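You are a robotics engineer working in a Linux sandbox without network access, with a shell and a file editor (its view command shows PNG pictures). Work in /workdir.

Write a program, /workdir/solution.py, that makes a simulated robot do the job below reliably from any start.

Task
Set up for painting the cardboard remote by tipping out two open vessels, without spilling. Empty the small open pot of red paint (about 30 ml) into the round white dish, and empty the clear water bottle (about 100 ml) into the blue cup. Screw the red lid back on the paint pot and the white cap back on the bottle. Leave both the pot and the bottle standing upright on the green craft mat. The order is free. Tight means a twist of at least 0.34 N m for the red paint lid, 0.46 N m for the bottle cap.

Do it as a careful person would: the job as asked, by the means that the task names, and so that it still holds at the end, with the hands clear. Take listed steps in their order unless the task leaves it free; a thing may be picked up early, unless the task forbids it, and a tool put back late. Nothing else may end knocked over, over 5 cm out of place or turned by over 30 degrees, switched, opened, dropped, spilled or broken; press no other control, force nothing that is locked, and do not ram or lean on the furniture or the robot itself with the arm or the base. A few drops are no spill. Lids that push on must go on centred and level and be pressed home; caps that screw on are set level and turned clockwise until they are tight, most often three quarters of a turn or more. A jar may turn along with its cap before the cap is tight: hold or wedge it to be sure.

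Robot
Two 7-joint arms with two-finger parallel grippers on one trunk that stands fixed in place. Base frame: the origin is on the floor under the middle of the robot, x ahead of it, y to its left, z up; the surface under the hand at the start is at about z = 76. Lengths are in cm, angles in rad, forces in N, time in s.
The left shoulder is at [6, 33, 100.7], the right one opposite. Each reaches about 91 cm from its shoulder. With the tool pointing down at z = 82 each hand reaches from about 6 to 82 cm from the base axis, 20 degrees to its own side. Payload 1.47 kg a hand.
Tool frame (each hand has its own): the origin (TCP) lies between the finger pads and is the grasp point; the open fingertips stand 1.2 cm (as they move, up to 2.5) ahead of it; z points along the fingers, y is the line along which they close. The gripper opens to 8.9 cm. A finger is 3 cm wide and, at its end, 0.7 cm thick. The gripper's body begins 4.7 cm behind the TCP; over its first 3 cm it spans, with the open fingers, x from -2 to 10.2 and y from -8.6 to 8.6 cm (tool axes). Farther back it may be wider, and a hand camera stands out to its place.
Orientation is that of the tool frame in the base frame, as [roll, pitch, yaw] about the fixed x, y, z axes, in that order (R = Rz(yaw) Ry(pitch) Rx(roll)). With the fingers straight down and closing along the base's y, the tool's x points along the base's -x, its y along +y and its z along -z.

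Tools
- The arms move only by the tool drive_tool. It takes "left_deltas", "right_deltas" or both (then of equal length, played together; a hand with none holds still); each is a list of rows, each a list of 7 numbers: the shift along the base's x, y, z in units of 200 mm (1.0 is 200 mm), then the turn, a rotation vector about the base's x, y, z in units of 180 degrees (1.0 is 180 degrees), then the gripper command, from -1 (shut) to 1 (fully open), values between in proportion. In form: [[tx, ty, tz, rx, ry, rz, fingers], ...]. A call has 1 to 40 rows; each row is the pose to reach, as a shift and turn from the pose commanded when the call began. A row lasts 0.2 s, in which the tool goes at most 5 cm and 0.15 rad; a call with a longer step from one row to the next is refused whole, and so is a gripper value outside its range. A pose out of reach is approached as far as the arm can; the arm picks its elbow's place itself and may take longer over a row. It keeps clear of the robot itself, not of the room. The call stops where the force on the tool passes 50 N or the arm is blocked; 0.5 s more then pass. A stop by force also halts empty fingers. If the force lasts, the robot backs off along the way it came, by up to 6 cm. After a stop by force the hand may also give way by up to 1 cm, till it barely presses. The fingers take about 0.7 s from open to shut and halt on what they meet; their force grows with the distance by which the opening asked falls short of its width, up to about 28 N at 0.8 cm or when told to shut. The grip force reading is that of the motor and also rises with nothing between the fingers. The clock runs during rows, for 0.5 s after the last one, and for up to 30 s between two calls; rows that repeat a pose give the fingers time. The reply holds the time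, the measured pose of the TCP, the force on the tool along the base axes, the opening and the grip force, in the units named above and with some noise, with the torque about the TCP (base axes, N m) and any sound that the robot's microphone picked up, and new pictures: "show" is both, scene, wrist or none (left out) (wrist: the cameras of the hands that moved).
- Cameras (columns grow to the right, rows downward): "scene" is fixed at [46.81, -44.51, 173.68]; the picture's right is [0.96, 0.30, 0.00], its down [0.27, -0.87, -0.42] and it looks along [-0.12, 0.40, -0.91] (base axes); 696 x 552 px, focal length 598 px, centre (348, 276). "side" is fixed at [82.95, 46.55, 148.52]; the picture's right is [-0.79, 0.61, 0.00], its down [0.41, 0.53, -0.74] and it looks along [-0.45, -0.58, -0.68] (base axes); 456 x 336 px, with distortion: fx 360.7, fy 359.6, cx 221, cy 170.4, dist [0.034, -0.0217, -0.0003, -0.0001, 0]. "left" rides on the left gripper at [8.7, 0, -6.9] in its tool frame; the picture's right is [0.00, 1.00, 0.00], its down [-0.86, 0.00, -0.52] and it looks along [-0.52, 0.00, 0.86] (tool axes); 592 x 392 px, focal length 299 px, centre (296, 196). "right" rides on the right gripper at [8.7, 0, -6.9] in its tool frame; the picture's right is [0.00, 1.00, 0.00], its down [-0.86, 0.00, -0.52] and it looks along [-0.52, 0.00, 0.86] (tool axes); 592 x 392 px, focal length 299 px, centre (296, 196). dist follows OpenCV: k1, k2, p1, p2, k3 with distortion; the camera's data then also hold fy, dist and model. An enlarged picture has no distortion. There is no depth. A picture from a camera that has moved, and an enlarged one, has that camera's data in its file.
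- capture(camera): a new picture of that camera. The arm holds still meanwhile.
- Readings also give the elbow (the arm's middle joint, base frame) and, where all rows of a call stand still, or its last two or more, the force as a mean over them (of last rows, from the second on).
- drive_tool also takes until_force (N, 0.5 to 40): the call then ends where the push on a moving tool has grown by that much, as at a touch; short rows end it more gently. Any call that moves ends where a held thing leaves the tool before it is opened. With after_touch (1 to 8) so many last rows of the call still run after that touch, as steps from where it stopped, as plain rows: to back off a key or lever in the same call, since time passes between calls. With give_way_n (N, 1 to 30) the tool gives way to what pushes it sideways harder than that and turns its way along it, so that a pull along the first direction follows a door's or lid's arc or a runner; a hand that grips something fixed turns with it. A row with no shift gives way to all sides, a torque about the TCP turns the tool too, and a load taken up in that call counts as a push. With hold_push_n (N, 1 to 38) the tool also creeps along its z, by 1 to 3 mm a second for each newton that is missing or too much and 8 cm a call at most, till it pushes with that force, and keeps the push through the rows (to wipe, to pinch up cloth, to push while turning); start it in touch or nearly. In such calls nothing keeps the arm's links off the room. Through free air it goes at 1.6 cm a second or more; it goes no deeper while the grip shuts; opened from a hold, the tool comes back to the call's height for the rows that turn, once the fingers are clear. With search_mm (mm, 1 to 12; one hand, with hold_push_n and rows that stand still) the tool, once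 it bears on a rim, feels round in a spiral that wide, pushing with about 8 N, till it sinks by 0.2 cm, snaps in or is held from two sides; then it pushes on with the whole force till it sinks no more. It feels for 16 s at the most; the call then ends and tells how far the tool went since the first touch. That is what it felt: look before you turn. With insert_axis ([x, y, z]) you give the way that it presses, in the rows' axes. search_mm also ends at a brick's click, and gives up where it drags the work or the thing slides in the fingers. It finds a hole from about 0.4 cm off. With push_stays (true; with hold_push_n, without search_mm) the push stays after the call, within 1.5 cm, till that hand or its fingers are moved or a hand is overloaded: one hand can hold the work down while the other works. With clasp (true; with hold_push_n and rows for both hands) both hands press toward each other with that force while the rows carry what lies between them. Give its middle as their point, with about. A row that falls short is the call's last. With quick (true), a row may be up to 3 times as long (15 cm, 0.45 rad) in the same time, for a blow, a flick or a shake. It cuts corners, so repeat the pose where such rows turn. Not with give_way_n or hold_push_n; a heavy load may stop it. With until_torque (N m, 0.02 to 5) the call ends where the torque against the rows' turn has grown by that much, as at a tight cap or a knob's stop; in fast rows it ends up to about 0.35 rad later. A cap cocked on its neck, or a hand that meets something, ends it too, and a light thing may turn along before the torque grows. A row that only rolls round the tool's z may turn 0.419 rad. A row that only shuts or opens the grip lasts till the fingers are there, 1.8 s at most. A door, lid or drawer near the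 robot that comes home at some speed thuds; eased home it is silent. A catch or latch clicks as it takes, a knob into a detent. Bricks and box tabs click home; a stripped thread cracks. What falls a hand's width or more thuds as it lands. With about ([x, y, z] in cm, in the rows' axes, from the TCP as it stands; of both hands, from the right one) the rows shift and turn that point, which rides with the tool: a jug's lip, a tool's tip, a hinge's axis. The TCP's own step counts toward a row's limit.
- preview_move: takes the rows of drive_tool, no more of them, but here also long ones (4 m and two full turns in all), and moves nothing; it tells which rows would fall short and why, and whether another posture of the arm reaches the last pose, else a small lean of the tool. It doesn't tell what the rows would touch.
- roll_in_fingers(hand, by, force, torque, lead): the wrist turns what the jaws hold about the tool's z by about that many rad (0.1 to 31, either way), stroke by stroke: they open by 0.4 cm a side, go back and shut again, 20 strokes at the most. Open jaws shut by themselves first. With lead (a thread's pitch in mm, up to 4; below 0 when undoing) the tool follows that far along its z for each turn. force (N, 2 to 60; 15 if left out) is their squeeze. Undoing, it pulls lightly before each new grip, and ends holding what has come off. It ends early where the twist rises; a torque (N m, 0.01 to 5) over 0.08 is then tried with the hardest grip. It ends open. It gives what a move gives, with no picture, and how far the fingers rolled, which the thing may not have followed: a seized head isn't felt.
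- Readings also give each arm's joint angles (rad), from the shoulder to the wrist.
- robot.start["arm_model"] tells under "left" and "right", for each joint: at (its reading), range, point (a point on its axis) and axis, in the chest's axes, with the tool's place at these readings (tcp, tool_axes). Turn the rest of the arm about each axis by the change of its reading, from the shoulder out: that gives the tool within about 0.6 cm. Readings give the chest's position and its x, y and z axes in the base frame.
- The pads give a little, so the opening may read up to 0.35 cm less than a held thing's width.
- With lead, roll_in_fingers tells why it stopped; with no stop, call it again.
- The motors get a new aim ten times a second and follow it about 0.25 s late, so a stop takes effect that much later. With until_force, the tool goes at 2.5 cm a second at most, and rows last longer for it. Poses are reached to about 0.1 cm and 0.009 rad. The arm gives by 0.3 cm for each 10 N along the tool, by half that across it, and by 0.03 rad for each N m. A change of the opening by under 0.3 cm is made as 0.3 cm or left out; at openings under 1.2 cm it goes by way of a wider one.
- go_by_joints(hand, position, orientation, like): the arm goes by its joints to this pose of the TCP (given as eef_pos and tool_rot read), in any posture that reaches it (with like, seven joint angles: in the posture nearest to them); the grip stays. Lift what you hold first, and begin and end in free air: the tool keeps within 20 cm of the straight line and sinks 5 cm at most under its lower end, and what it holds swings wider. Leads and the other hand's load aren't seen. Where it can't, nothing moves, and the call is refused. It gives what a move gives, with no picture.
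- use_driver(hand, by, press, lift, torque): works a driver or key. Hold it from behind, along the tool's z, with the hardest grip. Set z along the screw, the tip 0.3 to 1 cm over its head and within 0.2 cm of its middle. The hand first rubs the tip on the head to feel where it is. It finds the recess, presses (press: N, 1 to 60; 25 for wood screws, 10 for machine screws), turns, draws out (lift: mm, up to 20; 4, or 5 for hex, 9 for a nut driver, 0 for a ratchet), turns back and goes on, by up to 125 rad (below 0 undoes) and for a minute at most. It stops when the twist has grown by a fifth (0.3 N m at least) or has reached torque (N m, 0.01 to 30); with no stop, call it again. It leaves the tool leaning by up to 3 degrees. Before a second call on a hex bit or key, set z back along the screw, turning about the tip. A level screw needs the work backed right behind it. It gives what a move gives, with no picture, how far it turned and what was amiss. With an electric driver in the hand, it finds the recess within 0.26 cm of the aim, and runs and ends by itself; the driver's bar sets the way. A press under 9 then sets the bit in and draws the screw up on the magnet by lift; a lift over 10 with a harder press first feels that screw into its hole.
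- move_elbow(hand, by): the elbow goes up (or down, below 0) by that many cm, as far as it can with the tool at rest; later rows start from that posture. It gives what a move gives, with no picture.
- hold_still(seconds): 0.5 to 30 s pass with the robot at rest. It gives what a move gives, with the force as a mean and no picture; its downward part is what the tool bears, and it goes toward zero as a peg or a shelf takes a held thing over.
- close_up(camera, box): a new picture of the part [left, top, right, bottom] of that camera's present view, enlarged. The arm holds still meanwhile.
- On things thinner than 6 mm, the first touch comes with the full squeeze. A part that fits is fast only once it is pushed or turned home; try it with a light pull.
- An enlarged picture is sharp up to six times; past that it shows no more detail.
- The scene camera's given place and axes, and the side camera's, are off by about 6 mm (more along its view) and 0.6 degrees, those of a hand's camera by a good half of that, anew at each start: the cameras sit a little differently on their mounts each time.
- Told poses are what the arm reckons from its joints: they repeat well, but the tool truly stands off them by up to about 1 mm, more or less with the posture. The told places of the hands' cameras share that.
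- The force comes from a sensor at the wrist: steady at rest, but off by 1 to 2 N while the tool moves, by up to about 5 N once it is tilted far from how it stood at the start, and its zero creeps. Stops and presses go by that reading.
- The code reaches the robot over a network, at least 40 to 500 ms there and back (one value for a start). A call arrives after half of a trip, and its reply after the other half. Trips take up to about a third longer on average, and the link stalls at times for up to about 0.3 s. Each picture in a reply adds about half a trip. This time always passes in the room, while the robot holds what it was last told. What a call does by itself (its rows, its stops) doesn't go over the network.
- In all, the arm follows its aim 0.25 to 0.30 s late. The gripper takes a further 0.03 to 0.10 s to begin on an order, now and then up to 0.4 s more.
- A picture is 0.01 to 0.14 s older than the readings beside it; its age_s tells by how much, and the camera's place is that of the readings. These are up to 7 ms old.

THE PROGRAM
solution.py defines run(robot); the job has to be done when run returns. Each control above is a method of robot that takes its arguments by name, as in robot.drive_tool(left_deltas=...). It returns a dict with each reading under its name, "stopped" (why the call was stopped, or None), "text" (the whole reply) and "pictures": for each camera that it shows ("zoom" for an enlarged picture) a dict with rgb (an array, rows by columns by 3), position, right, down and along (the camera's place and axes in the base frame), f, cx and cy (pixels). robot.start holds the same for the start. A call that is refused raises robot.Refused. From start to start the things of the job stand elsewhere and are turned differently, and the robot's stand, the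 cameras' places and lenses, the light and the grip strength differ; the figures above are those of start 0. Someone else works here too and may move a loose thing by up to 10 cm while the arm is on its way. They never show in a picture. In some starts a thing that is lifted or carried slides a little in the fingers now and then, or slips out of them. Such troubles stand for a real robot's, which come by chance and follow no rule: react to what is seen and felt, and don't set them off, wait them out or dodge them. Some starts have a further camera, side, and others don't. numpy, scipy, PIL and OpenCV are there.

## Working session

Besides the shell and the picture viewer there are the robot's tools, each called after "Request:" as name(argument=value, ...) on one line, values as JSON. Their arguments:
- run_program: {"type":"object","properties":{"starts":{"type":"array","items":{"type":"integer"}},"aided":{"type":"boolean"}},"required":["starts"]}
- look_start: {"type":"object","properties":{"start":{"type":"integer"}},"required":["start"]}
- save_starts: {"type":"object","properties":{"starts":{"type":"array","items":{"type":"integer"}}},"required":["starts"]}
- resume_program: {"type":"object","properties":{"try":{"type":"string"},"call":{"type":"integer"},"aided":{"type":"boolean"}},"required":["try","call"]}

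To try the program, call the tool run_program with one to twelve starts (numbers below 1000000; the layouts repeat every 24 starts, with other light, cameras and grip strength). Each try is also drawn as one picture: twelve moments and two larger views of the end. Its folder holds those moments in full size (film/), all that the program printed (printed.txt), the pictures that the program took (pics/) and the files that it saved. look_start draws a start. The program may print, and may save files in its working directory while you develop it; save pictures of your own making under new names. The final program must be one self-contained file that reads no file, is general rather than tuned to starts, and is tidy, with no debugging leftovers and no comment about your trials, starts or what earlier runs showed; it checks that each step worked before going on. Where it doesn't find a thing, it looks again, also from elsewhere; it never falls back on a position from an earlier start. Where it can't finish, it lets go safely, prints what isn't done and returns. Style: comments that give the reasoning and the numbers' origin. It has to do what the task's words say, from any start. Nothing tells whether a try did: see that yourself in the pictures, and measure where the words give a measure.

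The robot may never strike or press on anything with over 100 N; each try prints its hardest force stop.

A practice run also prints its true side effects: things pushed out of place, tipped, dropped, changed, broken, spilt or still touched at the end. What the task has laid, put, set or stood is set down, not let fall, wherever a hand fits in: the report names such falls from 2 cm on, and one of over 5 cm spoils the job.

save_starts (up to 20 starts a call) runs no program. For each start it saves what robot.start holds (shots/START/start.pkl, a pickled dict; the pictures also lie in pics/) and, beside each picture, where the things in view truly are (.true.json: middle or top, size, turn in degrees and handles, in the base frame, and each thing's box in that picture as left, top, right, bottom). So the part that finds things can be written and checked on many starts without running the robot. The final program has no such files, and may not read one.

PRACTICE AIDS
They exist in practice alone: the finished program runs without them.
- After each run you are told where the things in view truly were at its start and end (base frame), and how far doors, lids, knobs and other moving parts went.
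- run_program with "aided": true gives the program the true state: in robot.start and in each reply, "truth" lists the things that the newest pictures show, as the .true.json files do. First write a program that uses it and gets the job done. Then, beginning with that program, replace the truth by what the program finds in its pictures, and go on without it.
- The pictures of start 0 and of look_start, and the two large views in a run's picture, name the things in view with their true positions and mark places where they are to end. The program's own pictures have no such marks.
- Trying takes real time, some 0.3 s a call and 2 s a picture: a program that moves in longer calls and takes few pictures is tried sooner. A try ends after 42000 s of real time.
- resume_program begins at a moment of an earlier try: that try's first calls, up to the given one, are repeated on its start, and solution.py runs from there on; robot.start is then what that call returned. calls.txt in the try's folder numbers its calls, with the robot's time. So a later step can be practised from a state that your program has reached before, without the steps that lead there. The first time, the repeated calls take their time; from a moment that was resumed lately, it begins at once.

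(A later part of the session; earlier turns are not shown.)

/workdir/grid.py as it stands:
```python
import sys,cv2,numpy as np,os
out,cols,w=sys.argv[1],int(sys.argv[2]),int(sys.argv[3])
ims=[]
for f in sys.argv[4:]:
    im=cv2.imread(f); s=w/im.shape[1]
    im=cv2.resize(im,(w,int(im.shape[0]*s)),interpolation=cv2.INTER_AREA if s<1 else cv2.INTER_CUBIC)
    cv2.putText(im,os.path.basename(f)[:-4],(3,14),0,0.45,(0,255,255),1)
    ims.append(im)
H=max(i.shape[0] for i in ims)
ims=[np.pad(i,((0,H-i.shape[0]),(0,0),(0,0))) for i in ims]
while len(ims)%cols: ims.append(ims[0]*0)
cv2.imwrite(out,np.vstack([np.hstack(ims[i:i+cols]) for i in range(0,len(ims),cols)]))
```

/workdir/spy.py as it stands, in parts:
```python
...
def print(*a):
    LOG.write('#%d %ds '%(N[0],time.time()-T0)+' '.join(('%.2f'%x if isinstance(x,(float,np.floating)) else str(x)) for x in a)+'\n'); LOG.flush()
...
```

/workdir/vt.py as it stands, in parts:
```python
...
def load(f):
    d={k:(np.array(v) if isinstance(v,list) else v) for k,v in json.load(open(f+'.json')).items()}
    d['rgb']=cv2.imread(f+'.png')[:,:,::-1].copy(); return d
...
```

View /workdir/tmp/a.png

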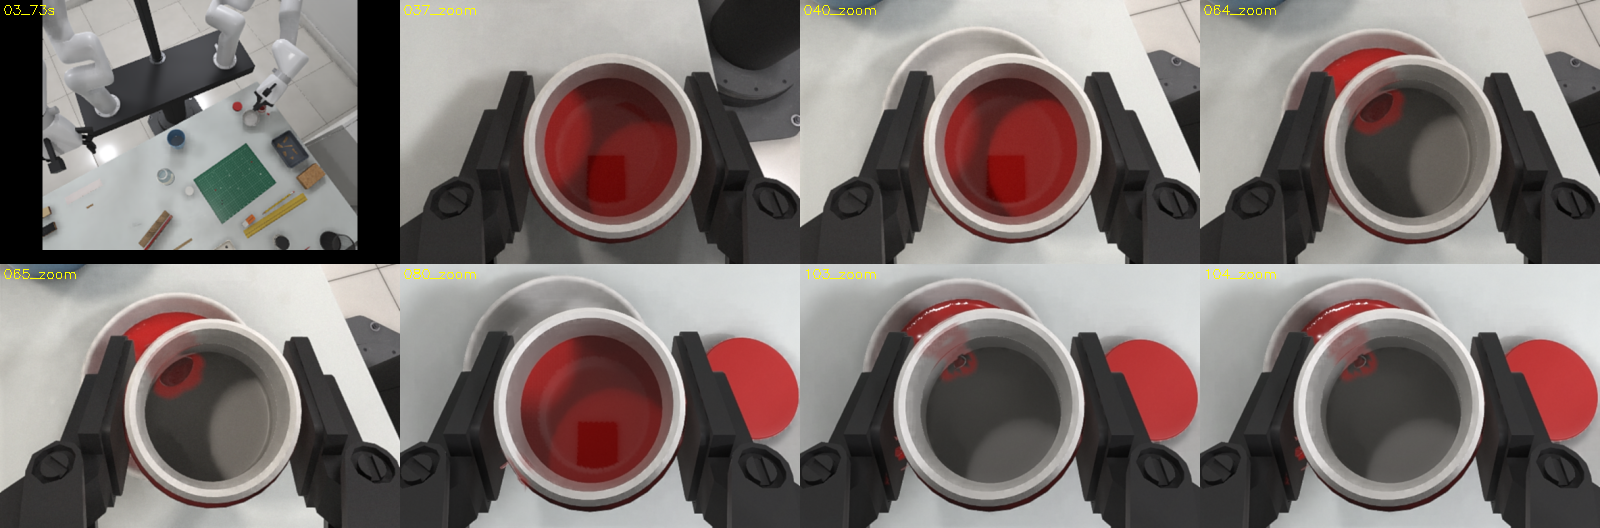

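Request:
run_program(starts=[28,29,30,31,32,33], aided=true)

```text
start 28: the program ran to its end; ended at 665 s after 339 calls; force stops 0; side effects: none; picture: runs/019_start28/film.png
truly, at the start (base frame, cm): red paint pot middle [42.8, 33.0, 78.7], turned 30.0 degrees; mixing dish middle [43.8, 3.3, 77.5], turned -138.0 degrees; green craft mat top [65.1, 3.4, 76.3], turned 95.0 degrees; water bottle middle [58.3, -33.8, 84.4], turned 104.0 degrees; brush water cup middle [39.3, -19.0, 80.3], turned 158.0 degrees; red paint lid middle [36.7, 18.6, 76.6], turned -86.0 degrees
truly, at the end (base frame, cm): red paint pot middle [58.1, 13.5, 79.0], turned -60.0 degrees; mixing dish middle [43.8, 3.3, 77.5], turned -138.0 degrees; green craft mat top [65.2, 3.4, 76.3], turned 95.0 degrees; water bottle middle [62.6, -6.0, 84.7], turned 35.0 degrees; brush water cup middle [39.3, -19.0, 80.3], turned 158.0 degrees; card offcut middle [61.5, 30.9, 76.5], turned -61.0 degrees; red paint lid middle [58.1, 13.5, 81.5], turned 169.0 degrees; bottle cap middle [62.6, -6.0, 92.7], turned -82.0 degrees; card offcut middle [62.9, 26.9, 76.5], turned 44.0 degrees
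truly, parts that move: glue timer dial turns from 0 (shut) to 355 (open) degrees: 0 at the start, 0 to 0 on the way, 0 at the end

start 29: the program ran to its end; ended at 1015 s after 444 calls; force stops 1, the hardest at 54 N; side effects: water bottle tipped; picture: runs/019_start29/film.png
truly, at the start (base frame, cm): red paint pot middle [42.5, 31.4, 78.7], turned -60.0 degrees; mixing dish middle [49.3, 19.1, 77.5], turned -26.0 degrees; green craft mat top [68.9, 11.1, 76.3], turned -84.0 degrees; water bottle middle [45.2, -35.5, 84.4], turned 158.0 degrees; brush water cup middle [44.8, 3.5, 80.3], turned 133.0 degrees; red paint lid middle [34.9, 22.4, 76.6], turned -84.0 degrees; card offcut middle [60.8, 31.7, 76.5], turned 46.0 degrees; card offcut middle [59.2, 35.7, 76.5], turned -59.0 degrees; card offcut middle [62.5, 35.2, 76.5], turned -104.0 degrees; bottle cap middle [62.2, -14.8, 76.8], turned -84.0 degrees; scrap tray middle [63.8, 34.2, 77.5], turned -84.0 degrees; card offcut middle [64.9, 31.9, 76.5], turned -14.0 degrees; card offcut middle [65.7, 36.8, 76.5], turned 16.0 degrees; card offcut middle [67.6, 34.1, 76.5], turned 131.0 degrees
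truly, at the end (base frame, cm): red paint pot middle [62.1, 20.5, 79.0], turned -106.0 degrees; mixing dish middle [49.3, 19.1, 77.5], turned -26.0 degrees; green craft mat top [68.9, 11.1, 76.3], turned -84.0 degrees; water bottle middle [63.4, -2.0, 79.4], turned 171.0 degrees; brush water cup middle [44.8, 3.5, 80.3], turned 133.0 degrees; card offcut middle [59.2, 35.7, 76.5], turned -59.0 degrees; red paint lid middle [62.1, 20.5, 81.5], turned -103.0 degrees; white-faced panel middle [43.8, -57.1, 76.1], turned -84.0 degrees; card offcut middle [60.8, 31.7, 76.5], turned 46.0 degrees; card offcut middle [62.5, 35.2, 76.5], turned -104.0 degrees; short end strip middle [50.7, -56.3, 76.1], turned -84.0 degrees; scrap tray middle [63.8, 34.2, 77.5], turned -84.0 degrees

start 30: the program ran to its end; ended at 493 s after 221 calls; force stops 0; side effects: none; picture: runs/019_start30/film.png
truly, at the start (base frame, cm): red paint pot middle [29.5, 6.1, 78.7], turned -166.0 degrees; mixing dish middle [40.6, 7.1, 77.5], turned -1.0 degrees; green craft mat top [62.2, -1.9, 76.3], turned -96.0 degrees; water bottle middle [39.6, -38.7, 84.4], turned -154.0 degrees; brush water cup middle [25.5, -19.5, 80.3], turned -23.0 degrees; bottle cap middle [50.3, -25.9, 76.8], turned -96.0 degrees; remote shell middle [56.7, -46.1, 77.7], turned -74.0 degrees; cover panel middle [54.1, -46.4, 76.1], turned -74.0 degrees; red paint lid middle [31.3, 16.1, 76.6], turned -96.0 degrees; open glue tube middle [48.4, -51.3, 76.3], turned 153.0 degrees
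truly, at the end (base frame, cm): red paint pot middle [58.0, 8.2, 79.0], turned 94.0 degrees; mixing dish middle [40.6, 7.1, 77.5], turned -1.0 degrees; green craft mat top [62.2, -1.9, 76.3], turned -96.0 degrees; water bottle middle [55.9, -10.6, 84.7], turned 165.0 degrees; brush water cup middle [25.5, -19.5, 80.3], turned -23.0 degrees; bottle cap middle [55.9, -10.6, 92.7], turned -47.0 degrees; open glue tube middle [48.4, -51.3, 76.3], turned 153.0 degrees; remote shell middle [56.7, -46.1, 77.7], turned -74.0 degrees; cover panel middle [54.1, -46.4, 76.1], turned -74.0 degrees; card offcut middle [57.8, 24.1, 76.5], turned -71.0 degrees

start 31: the program ran to its end; ended at 511 s after 218 calls; force stops 0; side effects: none; picture: runs/019_start31/film.png
truly, at the start (base frame, cm): red paint pot middle [33.7, 30.4, 78.7], turned 51.0 degrees; mixing dish middle [43.8, 16.1, 77.5], turned 6.0 degrees; green craft mat top [63.3, -0.3, 76.3], turned -95.0 degrees; water bottle middle [40.5, -44.4, 84.4], turned 163.0 degrees; brush water cup middle [42.7, -17.1, 80.3], turned -162.0 degrees; red paint lid middle [32.1, 17.3, 76.6], turned -95.0 degrees; bottle cap middle [51.8, -24.4, 76.8], turned -95.0 degrees; card offcut middle [59.2, 21.5, 76.5], turned 35.0 degrees; green craft mat middle [63.3, -0.3, 76.1], turned -96.0 degrees; remote shell middle [58.5, -44.6, 77.7], turned -73.0 degrees; cover panel middle [55.9, -44.8, 76.1], turned -74.0 degrees; card offcut middle [58.5, 25.7, 76.5], turned -70.0 degrees; open glue tube middle [50.3, -49.9, 76.3], turned 154.0 degrees; card offcut middle [63.3, 20.9, 76.5], turned -25.0 degrees; scrap tray middle [62.7, 23.3, 77.5], turned -95.0 degrees
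truly, at the end (base frame, cm): red paint pot middle [58.0, 10.2, 79.0], turned -6.0 degrees; mixing dish middle [43.8, 16.1, 77.5], turned 6.0 degrees; green craft mat top [63.3, -0.3, 76.3], turned -95.0 degrees; water bottle middle [59.9, -7.1, 84.7], turned 106.0 degrees; brush water cup middle [42.7, -17.1, 80.3], turned -162.0 degrees; open glue tube middle [50.3, -49.9, 76.3], turned 154.0 degrees; bottle cap middle [59.9, -7.1, 92.7], turned -160.0 degrees; remote shell middle [58.5, -44.6, 77.7], turned -73.0 degrees; cover panel middle [55.9, -44.8, 76.1], turned -74.0 degrees; card offcut middle [58.5, 25.7, 76.5], turned -70.0 degrees; card offcut middle [59.2, 21.5, 76.5], turned 35.0 degrees
truly, parts that move: glue timer dial turns from 0 (shut) to 355 (open) degrees: 0 at the start, 0 to 0 on the way, 0 at the end

start 32: the program ran to its end; ended at 1097 s after 559 calls; force stops 0; side effects: none; picture: runs/019_start32/film.png
truly, at the start (base frame, cm): red paint pot middle [47.7, 16.3, 78.7], turned -152.0 degrees; mixing dish middle [38.0, -7.8, 77.5], turned -139.0 degrees; green craft mat top [63.3, -4.7, 76.3], turned -93.0 degrees; water bottle middle [27.6, -41.5, 84.4], turned 79.0 degrees; brush water cup middle [27.3, -24.1, 80.3], turned 109.0 degrees; open glue tube middle [52.2, -54.7, 76.3], turned 156.0 degrees; remote shell middle [60.2, -49.2, 77.7], turned -71.0 degrees; cover panel middle [57.6, -49.5, 76.1], turned -71.0 degrees; bottle cap middle [52.7, -29.3, 76.8], turned -93.0 degrees; red paint lid middle [31.5, 11.7, 76.6], turned -93.0 degrees; long side strip middle [69.0, -48.5, 76.1], turned -92.0 degrees; short end strip middle [35.0, -68.5, 76.1], turned -93.0 degrees
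truly, at the end (base frame, cm): red paint pot middle [58.1, 6.0, 79.0], turned 133.0 degrees; mixing dish middle [38.0, -7.8, 77.5], turned -139.0 degrees; green craft mat top [63.3, -4.7, 76.3], turned -93.0 degrees; water bottle middle [58.1, -13.8, 84.7], turned 133.0 degrees; brush water cup middle [27.3, -24.1, 80.3], turned 109.0 degrees; bottle cap middle [58.1, -13.8, 92.7], turned -105.0 degrees; open glue tube middle [52.2, -54.7, 76.3], turned 156.0 degrees; remote shell middle [60.2, -49.2, 77.7], turned -71.0 degrees; cover panel middle [57.6, -49.5, 76.1], turned -71.0 degrees; card offcut middle [57.6, 21.1, 76.5], turned -68.0 degrees

start 33: the program ran to its end; ended at 463 s after 221 calls; force stops 0; side effects: none; picture: runs/019_start33/film.png
truly, at the start (base frame, cm): red paint pot middle [31.7, 31.8, 78.7], turned 70.0 degrees; mixing dish middle [48.5, 28.6, 77.5], turned 38.0 degrees; green craft mat top [68.3, 9.0, 76.3], turned -84.0 degrees; water bottle middle [36.4, -13.0, 84.4], turned 157.0 degrees; brush water cup middle [48.2, -1.9, 80.3], turned -25.0 degrees; red paint lid middle [34.3, 20.3, 76.6], turned -84.0 degrees
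truly, at the end (base frame, cm): red paint pot middle [63.9, 18.4, 79.0], turned 50.0 degrees; mixing dish middle [48.5, 28.6, 77.5], turned 38.0 degrees; green craft mat top [68.3, 9.0, 76.3], turned -84.0 degrees; water bottle middle [64.2, 0.2, 84.7], turned 64.0 degrees; brush water cup middle [48.2, -1.9, 80.3], turned -25.0 degrees; card offcut middle [58.6, 33.6, 76.5], turned -59.0 degrees; card offcut middle [60.2, 29.6, 76.5], turned 46.0 degrees; card offcut middle [61.9, 33.1, 76.5], turned -104.0 degrees; scrap tray middle [63.2, 32.1, 77.5], turned -84.0 degrees; white-faced panel middle [43.2, -59.2, 76.1], turned -84.0 degrees; red paint lid middle [63.9, 18.4, 81.5], turned -108.0 degrees; short end strip middle [50.1, -58.4, 76.1], turned -84.0 degrees
```

```bash
cd /workdir; cat > lg.sh <<'E'
# short log: sh lg.sh folder [pattern]
grep -v -E 'true |plan ' $1/log.txt | sed -E 's/^(#[0-9]+) [0-9]+s/\1/; s/ +/ /g; s/\[ /[/g; s/ \]/]/g; s/; the commanded pose is now the measured one//' | cut -c1-190
E
for s in 30 31 33; do echo == $s; sh lg.sh runs/019_start$s; done; tail -qn1 runs/019*/log.txt | cut -c1-40
```

```text
== 30
#18 survey bottle 0.2 dish 0.2 lid 0.1 cap 0.1 cup 0.3 pot 0.0 mat area 665 real 78
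#31 in hand pot [2.11 -0.05 -1.45] 0.99 0.94
#33 in hand pot [2.12 -0.02 -1.49] 1.00 0.92
#50 lighter 0.05
#51 red 0.12
#52 in hand pot [2.12 -0.02 -1.48] 1.00 0.86
#68 sight lid [31.34 16.09 76.] [31.27 16.07 76.] [31.25 16.12 76.] 0.85 0.85
#72 in hand lid [-0.11 -0.01 1.38] 0.99 0.83
#81 sight pot [58.03 8. 76.3] [57.92 7.91 76.3] [58.01 7.96 76.3] 0.94 0.94
#82 in hand lid [-0.09 -0.02 1.41] 0.99 0.84
#84 depth 0.54
#89 snug 0.78 [1.1 0.1 1.1]
#104 twists [0. 0.22 0.4 0.43 0.51] later 0.50 z 83.40 turned 0.32
#127 in hand bottle [6.72 -0. 2.75] 0.82 0.67
#129 in hand bottle [6.39 -0.01 2.83] 0.75 0.69
#144 lighter 1.25
#145 in hand bottle [6.77 -0.05 1.77] 0.88 0.71
#161 sight cap [50.37 -25.52 76.] [50.35 -25.43 76.] [50.34 -26.28 76.] 0.84 0.75
#165 in hand cap [-0.36 -0.44 1.14] 0.98 0.69
#174 sight bottle [55.91 -10. 76.3] [55.93 -9.91 76.3] [56.43 -10.7 76.3] 0.60 0.90
#175 in hand cap [-0.22 -0.41 1.02] 1.00 0.72
#177 depth -0.02
#180 depth 0.92
#185 snug 1.16 [-0.1 1.4 0.7]
#198 twists [0. 0.33 0.54 0.67] later 0.66 z 94.50 turned 0.29
#221 survey pot 0.1 cup 0.3 dish 0.1 bottle 0.1 mat area 664 real 2283
#221 undone [] {'drive_tool': 1850, 'go_by_joints': 127, 'capture': 88, 'close_up': 43, 'hold_still': 116} cpu 57
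== 31
#18 survey cap 0.2 dish 0.2 bottle 0.8 cup 0.3 lid 0.2 pot 0.1 mat area 668 real 94
#31 in hand pot [1.92 -0.1 -1.28] 0.96 0.91
#33 in hand pot [1.92 -0.07 -1.28] 0.96 0.90
#50 lighter 0.15
#51 red 0.13
#52 in hand pot [1.93 -0.08 -1.27] 0.96 0.83
#68 sight lid [31.96 17.42 76.] [31.86 17.33 76.] [32.32 17.25 76.] 0.87 0.89
#72 in hand lid [-0.39 -0.12 1.47] 0.98 0.84
#81 sight pot [58.03 10.05 76.3] [57.94 10.24 76.3] [58.15 9.78 76.3] 0.94 0.95
#82 in hand lid [-0.32 -0.14 1.45] 0.98 0.85
#84 depth 0.58
#89 snug 0.83 [-0.1 -0.9 3.1]
#104 twists [0. 0.07 0.22 0.38 0.48] later 0.49 z 83.35 turned 0.41
#127 in hand bottle [6.53 -0.15 3.19] 0.78 0.67
#129 in hand bottle [6.51 -0.19 3.19] 0.77 0.63
#144 lighter 1.10
#145 in hand bottle [6.46 -0.02 1.14] 0.83 0.58
#161 sight cap [51.56 -24.45 76.] [51.68 -24.78 76.] [51.95 -24.27 76.] 0.70 0.74
#165 in hand cap [-0.1 -0.13 0.55] 1.06 0.70
#174 sight bottle [59.98 -8.03 76.3] [59.75 -7.23 76.3] [60.6 -7.52 76.3] 0.75 0.91
#175 in hand cap [-0.03 -0.15 0.38] 1.08 0.66
#177 depth 1.00
#182 snug 1.26 [0.7 -0.3 1.]
#195 twists [0. 0.35 0.6 0.67] later 0.67 z 94.42 turned 0.28
#218 survey pot 0.2 cup 0.3 bottle 0.3 dish 0.4 mat area 667 real 2269
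#218 undone [] {'drive_tool': 1814, 'go_by_joints': 127, 'capture': 103, 'close_up': 50, 'hold_still': 98} cpu 58
== 33
#18 survey dish 0.4 lid 0.4 bottle 0.6 cup 0.5 cap 0.5 pot 0.4 mat area 665 real 90
#31 in hand pot [2.23 -0.13 -1.34] 1.00 0.93
#33 in hand pot [2.24 -0.07 -1.33] 1.00 0.91
#50 lighter 0.40
#51 red 0.02
#52 in hand pot [2.28 -0.1 -1.37] 1.00 0.87
#68 sight lid [34.37 20.47 76.] [34.19 20.42 76.] [34.46 20.12 76.] 0.86 0.88
#72 in hand lid [0.02 -0.13 1.21] 1.01 0.88
#81 sight pot [64. 18. 76.3] [63.98 18.19 76.3] [63.9 17.78 76.3] 0.94 0.93
#82 in hand lid [-0.02 -0.14 1.24] 1.01 0.87
#84 depth 0.56
#89 snug 0.81 [1.5 -0.2 1.8]
#104 twists [0. 0.21 0.39 0.46 0.51] later 0.50 z 83.36 turned 0.32
#127 in hand bottle [6.93 -0.11 1.2] 0.96 0.72
#129 in hand bottle [6.92 -0.11 1.09] 0.96 0.72
#144 lighter 0.90
#145 in hand bottle [6.94 -0.01 0.51] 1.00 0.61
#161 sight cap [62.02 -16.59 76.] [61.85 -16.76 76.] [61.26 -16.96 76.] 0.82 0.66
#165 in hand cap [-0.08 -0.15 1.14] 0.98 0.70
#174 sight bottle [64.01 0.03 76.3] [64.18 0.04 76.3] [64.02 -0.47 76.3] 0.60 0.82
#175 in hand cap [-0.09 -0.19 1.08] 0.98 0.68
#177 depth 0.93
#182 snug 1.20 [0.4 -0.7 2.5]
#197 twists [0. 0.28 0.51 0.55 0.64 0.71] later 0.71 z 94.24 turned 0.39
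#221 survey pot 0.5 cup 0.5 bottle 0.6 dish 0.6 mat area 664 real 2290
#221 undone [] {'drive_tool': 1878, 'go_by_joints': 135, 'capture': 68, 'close_up': 36, 'hold_still': 90} cpu 61
#339 2857s undone [] {'drive_tool': 2384
#444 3914s undone ['the bottle is not cl
#221 2283s undone [] {'drive_tool': 1850
#218 2269s undone [] {'drive_tool': 1814
#559 3981s undone [] {'drive_tool': 2822
#221 2290s undone [] {'drive_tool': 1878
```

```bash
cd /workdir; for s in 28; do echo == $s; grep -v 'plan ' runs/019_start$s/log.txt | sed -E 's/^(#[0-9]+) [0-9]+s/\1/; s/ +/ /g; s/\[ /[/g; s/ \]/]/g; s/; the commanded pose is now the measured one//' | cut -c1-150; done
```

```text
== 28
#18 survey bottle 0.4 dish 0.3 lid 0.7 cup 0.2 cap 0.2 pot 0.8 mat area 680 real 87
#30 true pot world [42.8 33. 78.7] -> left [0.38 0.09 0.77] tilt 0 yaw 31.00
#31 in hand pot [2.74 -0.17 -2.21] 1.12 0.87
#33 in hand pot [2.74 -0.18 -2.16] 1.12 0.84
#50 lighter 0.15
#51 red 0.14
#52 in hand pot [2.8 -0.18 -2.21] 1.13 0.81
#56 true pot left [0.38 0.09 0.77] -> world [58.1 13.4 79.] tilt 0 yaw 16.00
#68 sight lid [36.11 18.85 76.] [35.78 18.73 76.] [37.04 18.53 76.] 0.49 0.46
#71 true lid world [36.7 18.6 76.6] -> left [-0.19 0.08 1.94] tilt 0 yaw -85.00
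#72 in hand lid [0.14 -0.18 -0.01] 1.19 0.59
#81 sight pot [58.04 13.95 76.3] [57.8 13.81 76.3] [58.38 12.84 76.3] 0.88 0.95
#82 in hand lid [0.09 -0.2 0.07] 1.18 0.58
#84 depth -0.01
#97 sight pot [58.04 13.74 76.3] [57.76 13.72 76.3] [58.51 12.84 76.3] 0.92 0.93
#98 in hand lid [-0.26 -0.24 0.41] 1.12 0.57
#100 depth 0.00
#113 sight pot [58. 13.7 76.3] [57.72 13.73 76.3] [58.5 12.84 76.3] 0.91 0.94
#114 in hand lid [-0. -0.25 0.1] 1.18 0.60
#116 depth -0.01
#129 sight pot [57.97 13.68 76.3] [57.77 13.69 76.3] [58.55 12.83 76.3] 0.91 0.94
#130 in hand lid [0.03 -0.22 0.08] 1.18 0.59
#132 depth -0.02
#136 Looking again: the lid does not go onto the pot.
#140 true lid left [-0.19 0.08 1.94] -> world [36.4 18.6 76.6] tilt 0 yaw -158.00
#157 survey bottle 0.3 lid 0.8 cap 0.1 cup 0.3 pot 0.3 dish 0.8 mat area 679 real 1560
#166 sight lid [35.65 18.8 76.] [35.72 18.53 76.] [36.8 18.46 76.] 0.61 0.47
#169 true lid world [36.4 18.6 76.6] -> left [-0.13 0.09 1.91] tilt 0 yaw -158.00
#170 in hand lid [0.29 -0.19 -0.06] 1.20 0.61
#179 sight pot [58.27 13.56 76.3] [57.89 13.78 76.3] [58.46 12.75 76.3] 0.89 0.95
#180 in hand lid [0.29 -0.18 -0.04] 1.19 0.63
#182 depth -0.02
#185 true pot world [58.1 13.4 79.] -> world [58.3 13.2 79.] tilt 0 yaw 17.00
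#185 depth 0.56
#190 true pot world [58.3 13.2 79.] -> world [58.1 13.4 79.] tilt 0 yaw -59.00
#190 snug 0.78 [-0.1 -0.4 1.]
#191 true lid left [-0.13 0.09 1.91] -> world [58.1 13.5 81.5] tilt 0 yaw -174.00
#194 true lid world [58.1 13.5 81.5] -> left [0.06 -0.03 1.91] tilt 0 yaw -174.00
#195 true pot world [58.1 13.4 79.] -> world [58.1 13.4 83.8] tilt 0 yaw -59.00
#199 true pot world [58.1 13.4 83.8] -> right [0.83 -0.02 0.93] tilt 0 yaw -59.00
#199 true lid left [0.06 -0.03 1.91] -> right [3.32 -0.02 0.71] tilt 0 yaw -174.00
#205 twists [0. 0.28 0.42 0.46 0.51] later 0.50 z 83.36 turned 0.30
#206 true pot right [0.83 -0.02 0.93] -> world [58.1 13.5 83.8] tilt 1 yaw -61.00
#206 true lid right [3.32 -0.02 0.71] -> left [0.07 0.02 1.92] tilt 1 yaw 168.00
#208 true pot world [58.1 13.5 83.8] -> world [58. 13.6 81.] tilt 1 yaw -61.00
#209 true pot world [58. 13.6 81.] -> world [58. 13.5 79.] tilt 0 yaw -60.00
#212 true lid left [0.07 0.02 1.92] -> world [58. 13.5 81.5] tilt 0 yaw 169.00
#227 true bottle world [58.3 -33.8 84.4] -> right [0.36 -0.03 0.38] tilt 0 yaw 104.00
#228 in hand bottle [6.94 -0.29 0.82] 0.98 0.69
#230 in hand bottle [7.04 -0.3 0.54] 1.03 0.61
#245 lighter 0.80
#246 in hand bottle [7. -0.26 0.73] 1.00 0.65
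#250 true bottle right [0.36 -0.03 0.38] -> world [62. -6.1 84.7] tilt 0 yaw 114.00
#262 sight cap [62.64 -19.52 76.] [62.36 -19.45 76.] [62.57 -19.87 76.] 0.80 0.77
#265 true cap world [62.5 -19.6 76.8] -> right [-0.04 0.04 1.74] tilt 0 yaw -86.00
#266 in hand cap [0.18 -0.17 0.44] 1.07 0.65
#275 sight bottle [62.02 -5.98 76.3] [62.14 -5.85 76.3] [62.07 -6.28 76.3] 0.64 0.92
#276 in hand cap [0.18 -0.18 0.39] 1.08 0.71
#278 depth 0.04
#291 sight bottle [62.03 -5.95 76.3] [62.1 -5.85 76.3] [62.1 -6.25 76.3] 0.65 0.90
#292 in hand cap [0.19 -0.16 0.41] 1.08 0.69
#294 depth 0.06
#297 depth 0.94
#299 true bottle world [62. -6.1 84.7] -> world [62.2 -5.9 84.7] tilt 0 yaw 39.00
#302 snug 1.29 [0.8 0.4 2.4]
#303 true cap right [-0.04 0.04 1.74] -> world [62.1 -6. 92.7] tilt 0 yaw -62.00
#305 true cap world [62.1 -6. 92.7] -> right [0. 0.01 1.6] tilt 0 yaw -62.00
#310 true bottle world [62.2 -5.9 84.7] -> left [1.36 0.04 0.74] tilt 0 yaw 39.00
#316 twists [0. 0.31 0.56 0.63 0.69] later 0.68 z 94.31 turned 0.32
#317 true bottle left [1.36 0.04 0.74] -> world [62.4 -6. 84.9] tilt 1 yaw 35.00
#322 true bottle world [62.4 -6. 84.9] -> world [62.6 -6. 84.7] tilt 0 yaw 35.00
#322 true cap right [0. 0.01 1.6] -> world [62.6 -6. 92.7] tilt 0 yaw -82.00
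#339 survey pot 0.6 cup 0.2 dish 0.8 bottle 0.3 mat area 676 real 2857
#339 undone [] {'drive_tool': 2384, 'go_by_joints': 133, 'capture': 80, 'close_up': 76, 'hold_still': 79} cpu 84
```

```bash
cd /workdir && sh lg.sh runs/019_start29 | cut -c1-140
```

```text
#18 survey cap 0.0 cup 0.2 lid 0.0 bottle 0.1 dish 0.1 pot 0.4 mat area 673 real 79
#31 in hand pot [2.02 -0.02 -1.21] 0.97 0.90
#33 in hand pot [2.02 -0.01 -1.2] 0.97 0.89
#50 lighter 0.50
#51 red 0.22
#52 in hand pot [2.06 -0.01 -1.2] 0.97 0.81
#68 sight lid [34.91 22.43 76.] [34.88 22.36 76.] [34.95 22.41 76.] 0.83 0.88
#72 in hand lid [-0.23 -0.02 1.72] 0.95 0.86
#81 sight pot [62.05 20.01 76.3] [61.91 20.08 76.3] [62.04 20.07 76.3] 0.86 0.95
#82 in hand lid [-0.2 0.02 1.66] 0.96 0.84
#84 depth 0.56
#89 snug 0.78 [1. -1.3 2.5]
#103 twists [0. 0.25 0.43 0.48] later 0.46 z 83.40 turned 0.27
#126 in hand bottle [6.44 0.18 2.68] 0.77 0.71
#128 in hand bottle [6.44 0.19 2.59] 0.77 0.67
#143 lighter 1.05
#144 in hand bottle [6.82 0.14 2.41] 0.88 0.72
#160 sight cap [62.25 -14.82 76.] [62.21 -14.91 76.] [62.2 -14.65 76.] 0.80 0.74
#164 in hand cap [-0.35 0.14 1.26] 0.96 0.73
#173 sight bottle [64.01 1.97 76.3] [64.07 2.22 76.3] [64.15 2.4 76.3] 0.57 0.88
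#174 in hand cap [-0.27 0.15 1.14] 0.97 0.66
#176 depth -0.09
#179 depth -0.02
#180 Looking again: the right hand did not get through: it fell short.
#181 STOP stopped in row 13 (right hand): the force on the tool passed its limit at 54 N (the readings are from after the stop)
#181 Looking again: the right hand did not get through: stopped in row 13 (right hand): the force on the tool passed its limit at 54 N (the 
#220 survey cap 0.0 pot 0.2 cup 0.2 dish 0.1 mat area 667 real 2196
#220 Looking again: the bottle was not found.
#252 survey cap 0.0 pot 0.3 cup 0.2 dish 0.1 mat area 668 real 2434
#252 Looking again: the bottle was not found.
#284 survey cap 0.0 pot 0.2 cup 0.1 dish 0.1 mat area 668 real 2686
#284 Looking again: the bottle was not found.
#316 survey cap 0.0 pot 0.2 cup 0.1 dish 0.1 mat area 667 real 2924
#316 Looking again: the bottle was not found.
#348 survey cap 0.0 pot 0.2 cup 0.1 dish 0.1 mat area 668 real 3162
#348 Looking again: the bottle was not found.
#380 survey cap 0.0 pot 0.2 cup 0.1 dish 0.1 mat area 668 real 3421
#380 Looking again: the bottle was not found.
#412 survey cap 0.0 pot 0.2 cup 0.1 dish 0.1 mat area 667 real 3674
#412 Looking again: the bottle was not found.
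#444 survey cap 0.0 pot 0.2 cup 0.1 dish 0.0 mat area 669 real 3914
#444 Looking again: the bottle was not found.
#444 undone ['the bottle is not closed tight', 'the bottle is not upright on the mat'] {'drive_tool': 3151, 'go_by_joints': 102, 'capture': 
```

```bash
cd /workdir && grep -E '^#(14[5-9]|1[5-8][0-9]) ' runs/019_start29/log.txt | grep true | cut -c1-150;  sh lg.sh runs/019_start32 | grep -v 'in hand' | cut -c1-110 | awk '/depth/{printf "%s ",$3; next}{print}' | head -60; grep true runs/019_start32/log.txt | head -8 | cut -c1-140
```

```text
#148 1825s    true bottle right [0.47 0.02 0.78] -> world [64.   2.2 84.7] tilt 0 yaw 162.00
#163 1884s    true cap world [ 62.2 -14.8  76.8] -> right [-0.03  0.03  1.83] tilt 0 yaw -84.00
#181 1991s    true bottle world [64.   2.2 84.7] -> world [64.4 -1.2 84.8] tilt 24 yaw 163.00
#182 2002s    true bottle world [64.4 -1.2 84.8] -> world [63.2 -2.2 79.5] tilt 90 yaw 172.00
#185 2015s    true cap right [-0.03  0.03  1.83] -> world [ 62.3 -14.8  76.8] tilt 0 yaw -62.00
#186 2024s    true bottle world [63.2 -2.2 79.5] -> world [63.4 -2.  79.4] tilt 91 yaw 171.00
#18 survey cap 0.3 dish 0.2 lid 0.2 cup 0.4 bottle 0.4 pot 0.4 mat area 660 real 93
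#50 lighter 0.30
#51 red 0.16
#68 sight lid [31.31 11.77 76.] [31.34 11.83 76.] [31.77 11.68 76.] 0.84 0.91
#81 sight pot [58. 6.04 76.3] [58.16 6.37 76.3] [58.33 5.84 76.3] 0.94 0.94
0.53 #89 snug 0.80 [1.1 -1. 2.6]
#103 twists [0. 0.23 0.42 0.48] later 0.46 z 83.34 turned 0.28
#132 Looking again: the cup is not where it was.
#153 survey cap 0.3 pot 0.4 cup 0.3 bottle 0.5 dish 0.2 mat area 654 real 1579
#172 Looking again: the cup is not where it was.
#193 survey pot 0.5 cap 0.3 bottle 0.5 cup 0.3 dish 0.2 mat area 656 real 1795
#212 Looking again: the cup is not where it was.
#233 survey pot 0.4 cap 0.3 bottle 0.4 cup 0.4 dish 0.2 mat area 656 real 1994
#252 Looking again: the cup is not where it was.
#273 survey cap 0.3 pot 0.4 bottle 0.4 cup 0.4 dish 0.2 mat area 654 real 2175
#292 Looking again: the cup is not where it was.
#313 survey pot 0.4 cap 0.3 bottle 0.4 cup 0.3 dish 0.2 mat area 657 real 2356
#332 Looking again: the cup is not where it was.
#353 survey pot 0.5 cap 0.3 cup 0.4 bottle 0.4 dish 0.2 mat area 656 real 2574
#372 Looking again: the cup is not where it was.
#393 survey pot 0.5 cap 0.3 bottle 0.3 cup 0.4 dish 0.2 mat area 657 real 2775
#412 Looking again: the cup is not where it was.
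#433 survey pot 0.5 bottle 0.4 cap 0.3 cup 0.3 dish 0.2 mat area 656 real 2981
#463 lighter 0.65
#480 sight cap [52.52 -29.35 76.] [52.55 -29.47 76.] [52.9 -29.03 76.] 0.81 0.74
#493 sight bottle [55.99 -14.02 76.3] [55.45 -13.95 76.3] [56.45 -13.72 76.3] 0.62 0.89
0.81 #501 snug 1.08 [0.2 0.3 2.6]
#515 twists [0. 0.26 0.51 0.49 0.7] later 0.68 z 94.59 turned 0.38
#538 survey pot 0.5 bottle 0.3 cup 0.4 dish 0.2 mat area 643 real 3867
#559 undone [] {'drive_tool': 2822, 'go_by_joints': 498, 'capture': 280, 'close_up': 64, 'hold_still': 94} cpu
#30 165s    true pot world [47.7 16.3 78.7] -> left [0.17 0.08 0.41] tilt 0 yaw -151.00
#56 1038s    true pot left [0.17 0.08 0.41] -> world [58.2  6.  79. ] tilt 0 yaw -150.00
#71 1103s    true lid world [31.5 11.7 76.6] -> left [ 0.11 -0.07  1.93] tilt 0 yaw -93.00
#86 1231s    true pot world [58.2  6.  79. ] -> world [58.2  5.7 79. ] tilt 1 yaw 135.00
#89 1241s    true pot world [58.2  5.7 79. ] -> world [58.  6. 79.] tilt 0 yaw 135.00
#90 1245s    true lid left [ 0.11 -0.07  1.93] -> world [58.   6.1 81.5] tilt 0 yaw -116.00
#93 1273s    true lid world [58.   6.1 81.5] -> left [ 0.06 -0.08  1.81] tilt 0 yaw -116.00
#94 1278s    true pot world [58.  6. 79.] -> world [58.   6.1 83.9] tilt 0 yaw 135.00
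```

```bash
cd /workdir && python grid.py tmp/a.png 5 320 $(ls runs/019_start29/pics/*zoom.png | sed -n '11p;13,19p') $(ls runs/019_start28/pics/*zoom.png | sed -n 5,9p) $(ls runs/019_start33/pics/*zoom.png | sed -n '17,18p')
```

```text
(no output)
```

View /workdir/tmp/a.png

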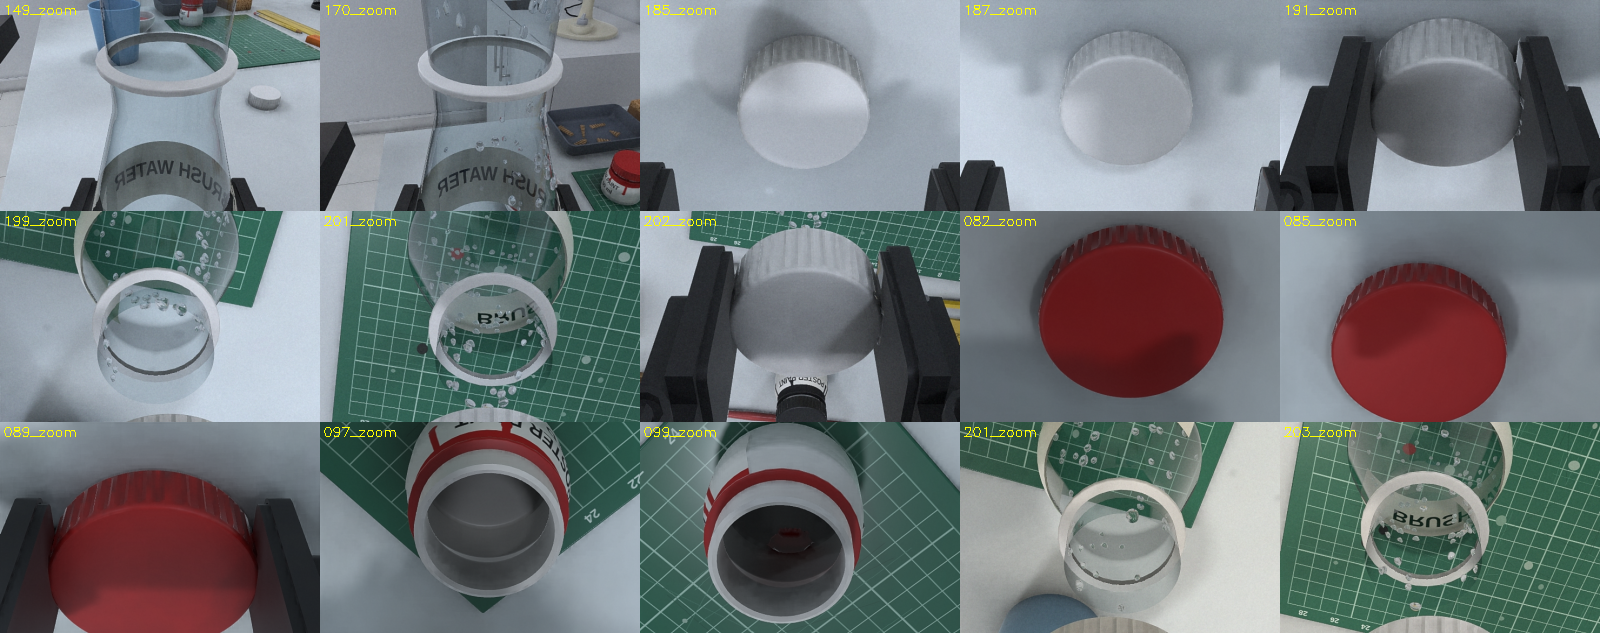

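```bash
cd /workdir && sed -n 174,186p runs/019_start29/calls.txt | tr '\n' ';'; ls runs/019_start29/film | tr '\n' ' '; ls runs/019_start29; cat vt.py | head -20; python - <<'E'
import pickle,numpy as np
from scipy.spatial.transform import Rotation as R
np.set_printoptions(precision=2,suppress=True)
for n in range(8):
    s=pickle.load(open(f'shots/{n}/start.pkl','rb'))
    o=[]
    for h in ('left','right'):
        p=s['pictures'][h]; T=R.from_euler('xyz',s[h+'_tool_rot']).as_matrix()
        o+=[(np.array(p['position'])-s[h+'_eef_pos'])@T, np.array(p['along'])@T, round(p['f']), p['rgb'].shape[:2], 'dist' in p]
    print(n,*o)
E
```

```text
174 346.6 s close_up;175 348.0 s drive_tool;176 350.4 s drive_tool;177 351.8 s drive_tool;178 353.1 s drive_tool;179 355.1 s drive_tool;180 356.4 s drive_tool;181 359.5 s drive_tool;182 362.2 s drive_tool;183 363.2 s drive_tool;184 366.4 s drive_tool;185 367.4 s drive_tool;186 370.0 s drive_tool;00_0s.png 01_55s.png 02_108s.png 03_169s.png 04_254s.png 05_360s.png 06_508s.png 07_592s.png 08_676s.png 09_762s.png 10_891s.png 11_1015s.png calls.txt
film
film.png
log.txt
pics
printed.txt
solution.py
import json,numpy as np,cv2
from scipy import ndimage as ndi
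np.set_printoptions(precision=3,suppress=True,linewidth=200)
def load(f):
    d={k:(np.array(v) if isinstance(v,list) else v) for k,v in json.load(open(f+'.json')).items()}
    d['rgb']=cv2.imread(f+'.png')[:,:,::-1].copy(); return d
def proj(pic,P):
    d=np.asarray(P,float)-pic['position']; z=d@pic['along']
    return np.stack([pic['cx']+pic['f']*(d@pic['right'])/z, pic['cy']+pic['f']*(d@pic['down'])/z],-1)
def samp(pic,P):
    uv=(proj(pic,P)-.5).astype(np.float32); return cv2.remap(pic['rgb'],uv[...,0],uv[...,1],cv2.INTER_LINEAR)
def rect(pic,c,half=3.5,res=.02):
    a=np.arange(-half,half,res); X,Y=np.meshgrid(a,a,indexing='ij')
    return samp(pic,np.dstack([X+c[0],Y+c[1],X*0+c[2]]))
def polar(pic,c,r0,r1,res=.01,n=360):
    r=np.arange(r0,r1,res)[:,None]; t=np.arange(n)*2*np.pi/n
    return samp(pic,np.dstack([c[0]+r*np.cos(t),c[1]+r*np.sin(t),r*t*0+c[2]]))
def chan(rgb,kind):
    r,g,b=np.moveaxis(rgb.astype(np.float32)+8,-1,0)
    return np.log(r/g) if kind=='red' else np.log(r+g+b)
0 [ 8.53  0.01 -6.92] [-0.52  0.    0.86] 299 (392, 592) False [ 8.71  0.02 -6.98] [-0.52  0.    0.86] 299 (392, 592) False
1 [ 8.53 -0.02 -6.93] [-0.52 -0.    0.86] 299 (392, 592) False [ 8.73  0.03 -6.98] [-0.52 -0.    0.86] 299 (392, 592) False
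2 [ 8.53  0.01 -6.92] [-0.52  0.    0.86] 299 (392, 592) False [ 8.71  0.01 -6.95] [-0.52 -0.    0.86] 299 (392, 592) False
3 [ 8.54  0.01 -6.95] [-0.52 -0.    0.86] 299 (392, 592) False [ 8.72 -0.   -6.96] [-0.52 -0.    0.86] 299 (392, 592) False
4 [ 8.51 -0.   -6.89] [-0.52 -0.    0.86] 299 (392, 592) False [ 8.76  0.   -6.94] [-0.52  0.    0.86] 299 (392, 592) False
5 [ 8.53  0.   -6.94] [-0.52  0.    0.86] 299 (392, 592) False [ 8.73  0.02 -6.97] [-0.52  0.    0.86] 299 (392, 592) False
6 [ 8.53  0.03 -6.94] [-0.52  0.    0.86] 299 (392, 592) False [ 8.72  0.05 -6.96] [-0.52  0.    0.86] 299 (392, 592) False
7 [ 8.52 -0.01 -6.92] [-0.52  0.    0.86] 299 (392, 592) False [ 8.72  0.04 -6.99] [-0.52 -0.    0.86] 299 (392, 592) False
```

```bash
cd /workdir && sed -n 176,181p runs/019_start30/calls.txt | tr '\n' ';'; ls runs/019_start29/pics | sed -n '/19[0-9]_.*png/p' | tr '\n' ' '; python grid.py tmp/a.png 2 700 runs/019_start29/pics/19?_scene.png runs/019_start29/film/05_360s.png; cat fake.py | head -70
```

```text
176 402.9 s drive_tool;177 405.6 s drive_tool;178 407.4 s drive_tool;179 412.3 s drive_tool;180 415.5 s drive_tool;181 423.6 s drive_tool;191_zoom.png 195_scene.png 196_right.png 197_left.png 198_side.png 199_zoom.png import core; from core import *
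import pickle,sys,time,json
np.set_printoptions(precision=2,suppress=True,linewidth=220)
LAY=json.load(open('layouts.json'))
class Fake:
    class Refused(Exception): pass
    def __init__(s,n):
        s.start=pickle.load(open(f'shots/{n}/start.pkl','rb')); s.now=dict(s.start); s.A={h:Arm(s.start,h) for h in SIDE}; s.t=0
        for h in SIDE: s.set(h,np.array(s.start[h+'_joint angles']))
        s.start=dict(s.now)
    def set(s,h,q):
        p,R,_,_=s.A[h].forward(q[None]); s.now.update({h+'_joint angles':q,h+'_eef_pos':p[0],h+'_tool_rot':Rotation.from_matrix(R[0]).as_euler('xyz'),'stopped':None})
    def ik(s,h,q,p,R,n):
        A=s.A[h]
        for _ in range(n):
            pp,RR,J,_=A.forward(q[None]); J=J[0]; e=np.r_[(p-pp[0])/20,Rotation.from_matrix(R@RR[0].T).as_rotvec()]
            if np.linalg.norm(e)<1e-4: break
            q=np.clip(q+J.T@np.linalg.solve(J@J.T+1e-3*np.eye(6),e),A.low,A.high)
        return q
    def drive_tool(s,**k):
        h='left' if 'left_deltas' in k else 'right'; rows=np.array(k[h+'_deltas']); q=s.now[h+'_joint angles']; p,R,_,_=s.A[h].forward(q[None])
        d=np.diff(np.vstack([np.zeros(7),rows]),axis=0)
        if np.linalg.norm(d[:,:3],axis=1).max()>.25: raise s.Refused('step')
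        stop=k.get('until_force')==4
        for r in rows[:-4] if stop else rows: q=s.ik(h,q,p[0]+r[:3]*20,Rotation.from_rotvec(r[3:6]*np.pi).as_matrix()@R[0],6)
        s.set(h,q); s.t+=.2*len(rows)+.7; s.now['stopped']='as was asked' if stop else None
        if rows[-1,6]>-1: s.now[h+'_finger_gap']=(rows[-1,6]+1)/2*OPEN
        return dict(s.now)
    def go_by_joints(s,hand,position,orientation,like):
        s.set(hand,s.ik(hand,np.array(like),np.array(position),Rotation.from_euler('xyz',orientation).as_matrix(),20)); s.t+=3; return dict(s.now)
    def hold_still(s,seconds): s.t+=seconds; return dict(s.now)
def setup(n,rng=None):
    W={k:np.array(v) for k,v in LAY[str(n)].items()}; out=[]
    if rng is not None:
        names=['pot','bottle','cup','dish','lid','cap']; k=rng.choice(names)
        for _ in range(100):
            a=rng.uniform(0,6.3); p=W[k]+rng.uniform(5,10)*np.array([np.cos(a),np.sin(a)])
            if p[0]>min(W[o][0] for o in names)-2 and all(np.linalg.norm(p-W[o])>SHAPES[o].radius+SHAPES[k].radius+2.5 for o in names if o!=k) and not(p[0]>W['mat'][0]-14): W[k]=p; out.append('%s->%s'%(k,p.round())); break
    def init(s,link,hands):
        s.link,s.hands=link,hands; s.shapes={k:SHAPES[k] for k in list(SHAPES)[:6]}; s.places={k:W[k] for k in s.shapes}; s.weights={}
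        d=np.abs(GRID-W['mat']); s.mat=np.maximum(0,np.minimum(11-d[...,0],15-d[...,1]))
        box=lambda c,h:np.linalg.norm(np.maximum(np.abs(GRID-LAY[str(n)]['lid']-[32.1,-15.9]-c)-h,0),axis=-1)
        s.clutter=np.minimum(box([-1.6,23.6],[8.5,6]),box([-5,-45],[5,8]))
    Scene.__init__=init; Scene.survey=lambda s:None; Scene.changed=lambda s,w:False; Scene.view=lambda s,c:None
    def grasp(s,load): s.fingers(0); s.link.now[s.name+'_finger_gap']=s.link.robot.now[s.name+'_finger_gap']=2*SHAPES[load.name].radius; s.load=load
    Hand.grasp=grasp; tw=[0]
    def feel(s,times=1): tw[0]+=.3; return np.array([[0,0,tw[0]],[0,0,tw[0]]])
    Hand.feel=feel; Job.sight_load=lambda s,h,*a:np.zeros(3); Job.drained=lambda *a:True; Job.sight_twice=lambda s,h,name,foot,opp:(h.drive(opp),foot)[1]
    core.print=lambda *a:out.append('!!'+a[0][14:]) if a[0].startswith('Looking') else None
    return out
ORIG={}
def spy(out):
    def w(obj,name,f):
        o=ORIG.setdefault(name,getattr(obj,name))
        def g(*a,**k): r=o(*a,**k); x=f(r,*a); x and out.append(x); return r
        setattr(obj,name,g)
    w(Planner,'pour',lambda r,s,v,l,re:'%s %s %.2f h%d/%d'%(v.name,s.hand.name[0],r[0],r[1].key[3]/DEG,r[3][0,3]/DEG) if len(re)>1 else 'z%.0f'%r[2][4,2])
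    w(Planner,'top_grasp',lambda r,*a:'top %.2f'%r[0] if r[0]<.7 else 0)
    w(core,'plan_hold',lambda r,v,h,sc,*a:'hold %.2f l%s |'%(r[0],r[1]) if v.cap not in sc.shapes else 0)
if __name__=='__main__':
    for n in map(int,sys.argv[1:]):
        out=setup(n%24,np.random.default_rng(n) if n>=24 else None); spy(out); t=time.time(); r=Fake(n%24); job=Job(r)
        try: job.work()
        except NotImplementedError: out.append('HELD')
        print(n,'OK' if not job.undone() else 'FAIL',' '.join(out)[:230],'%.0fs/%.0f'%(time.time()-t,r.t),flush=True)
```

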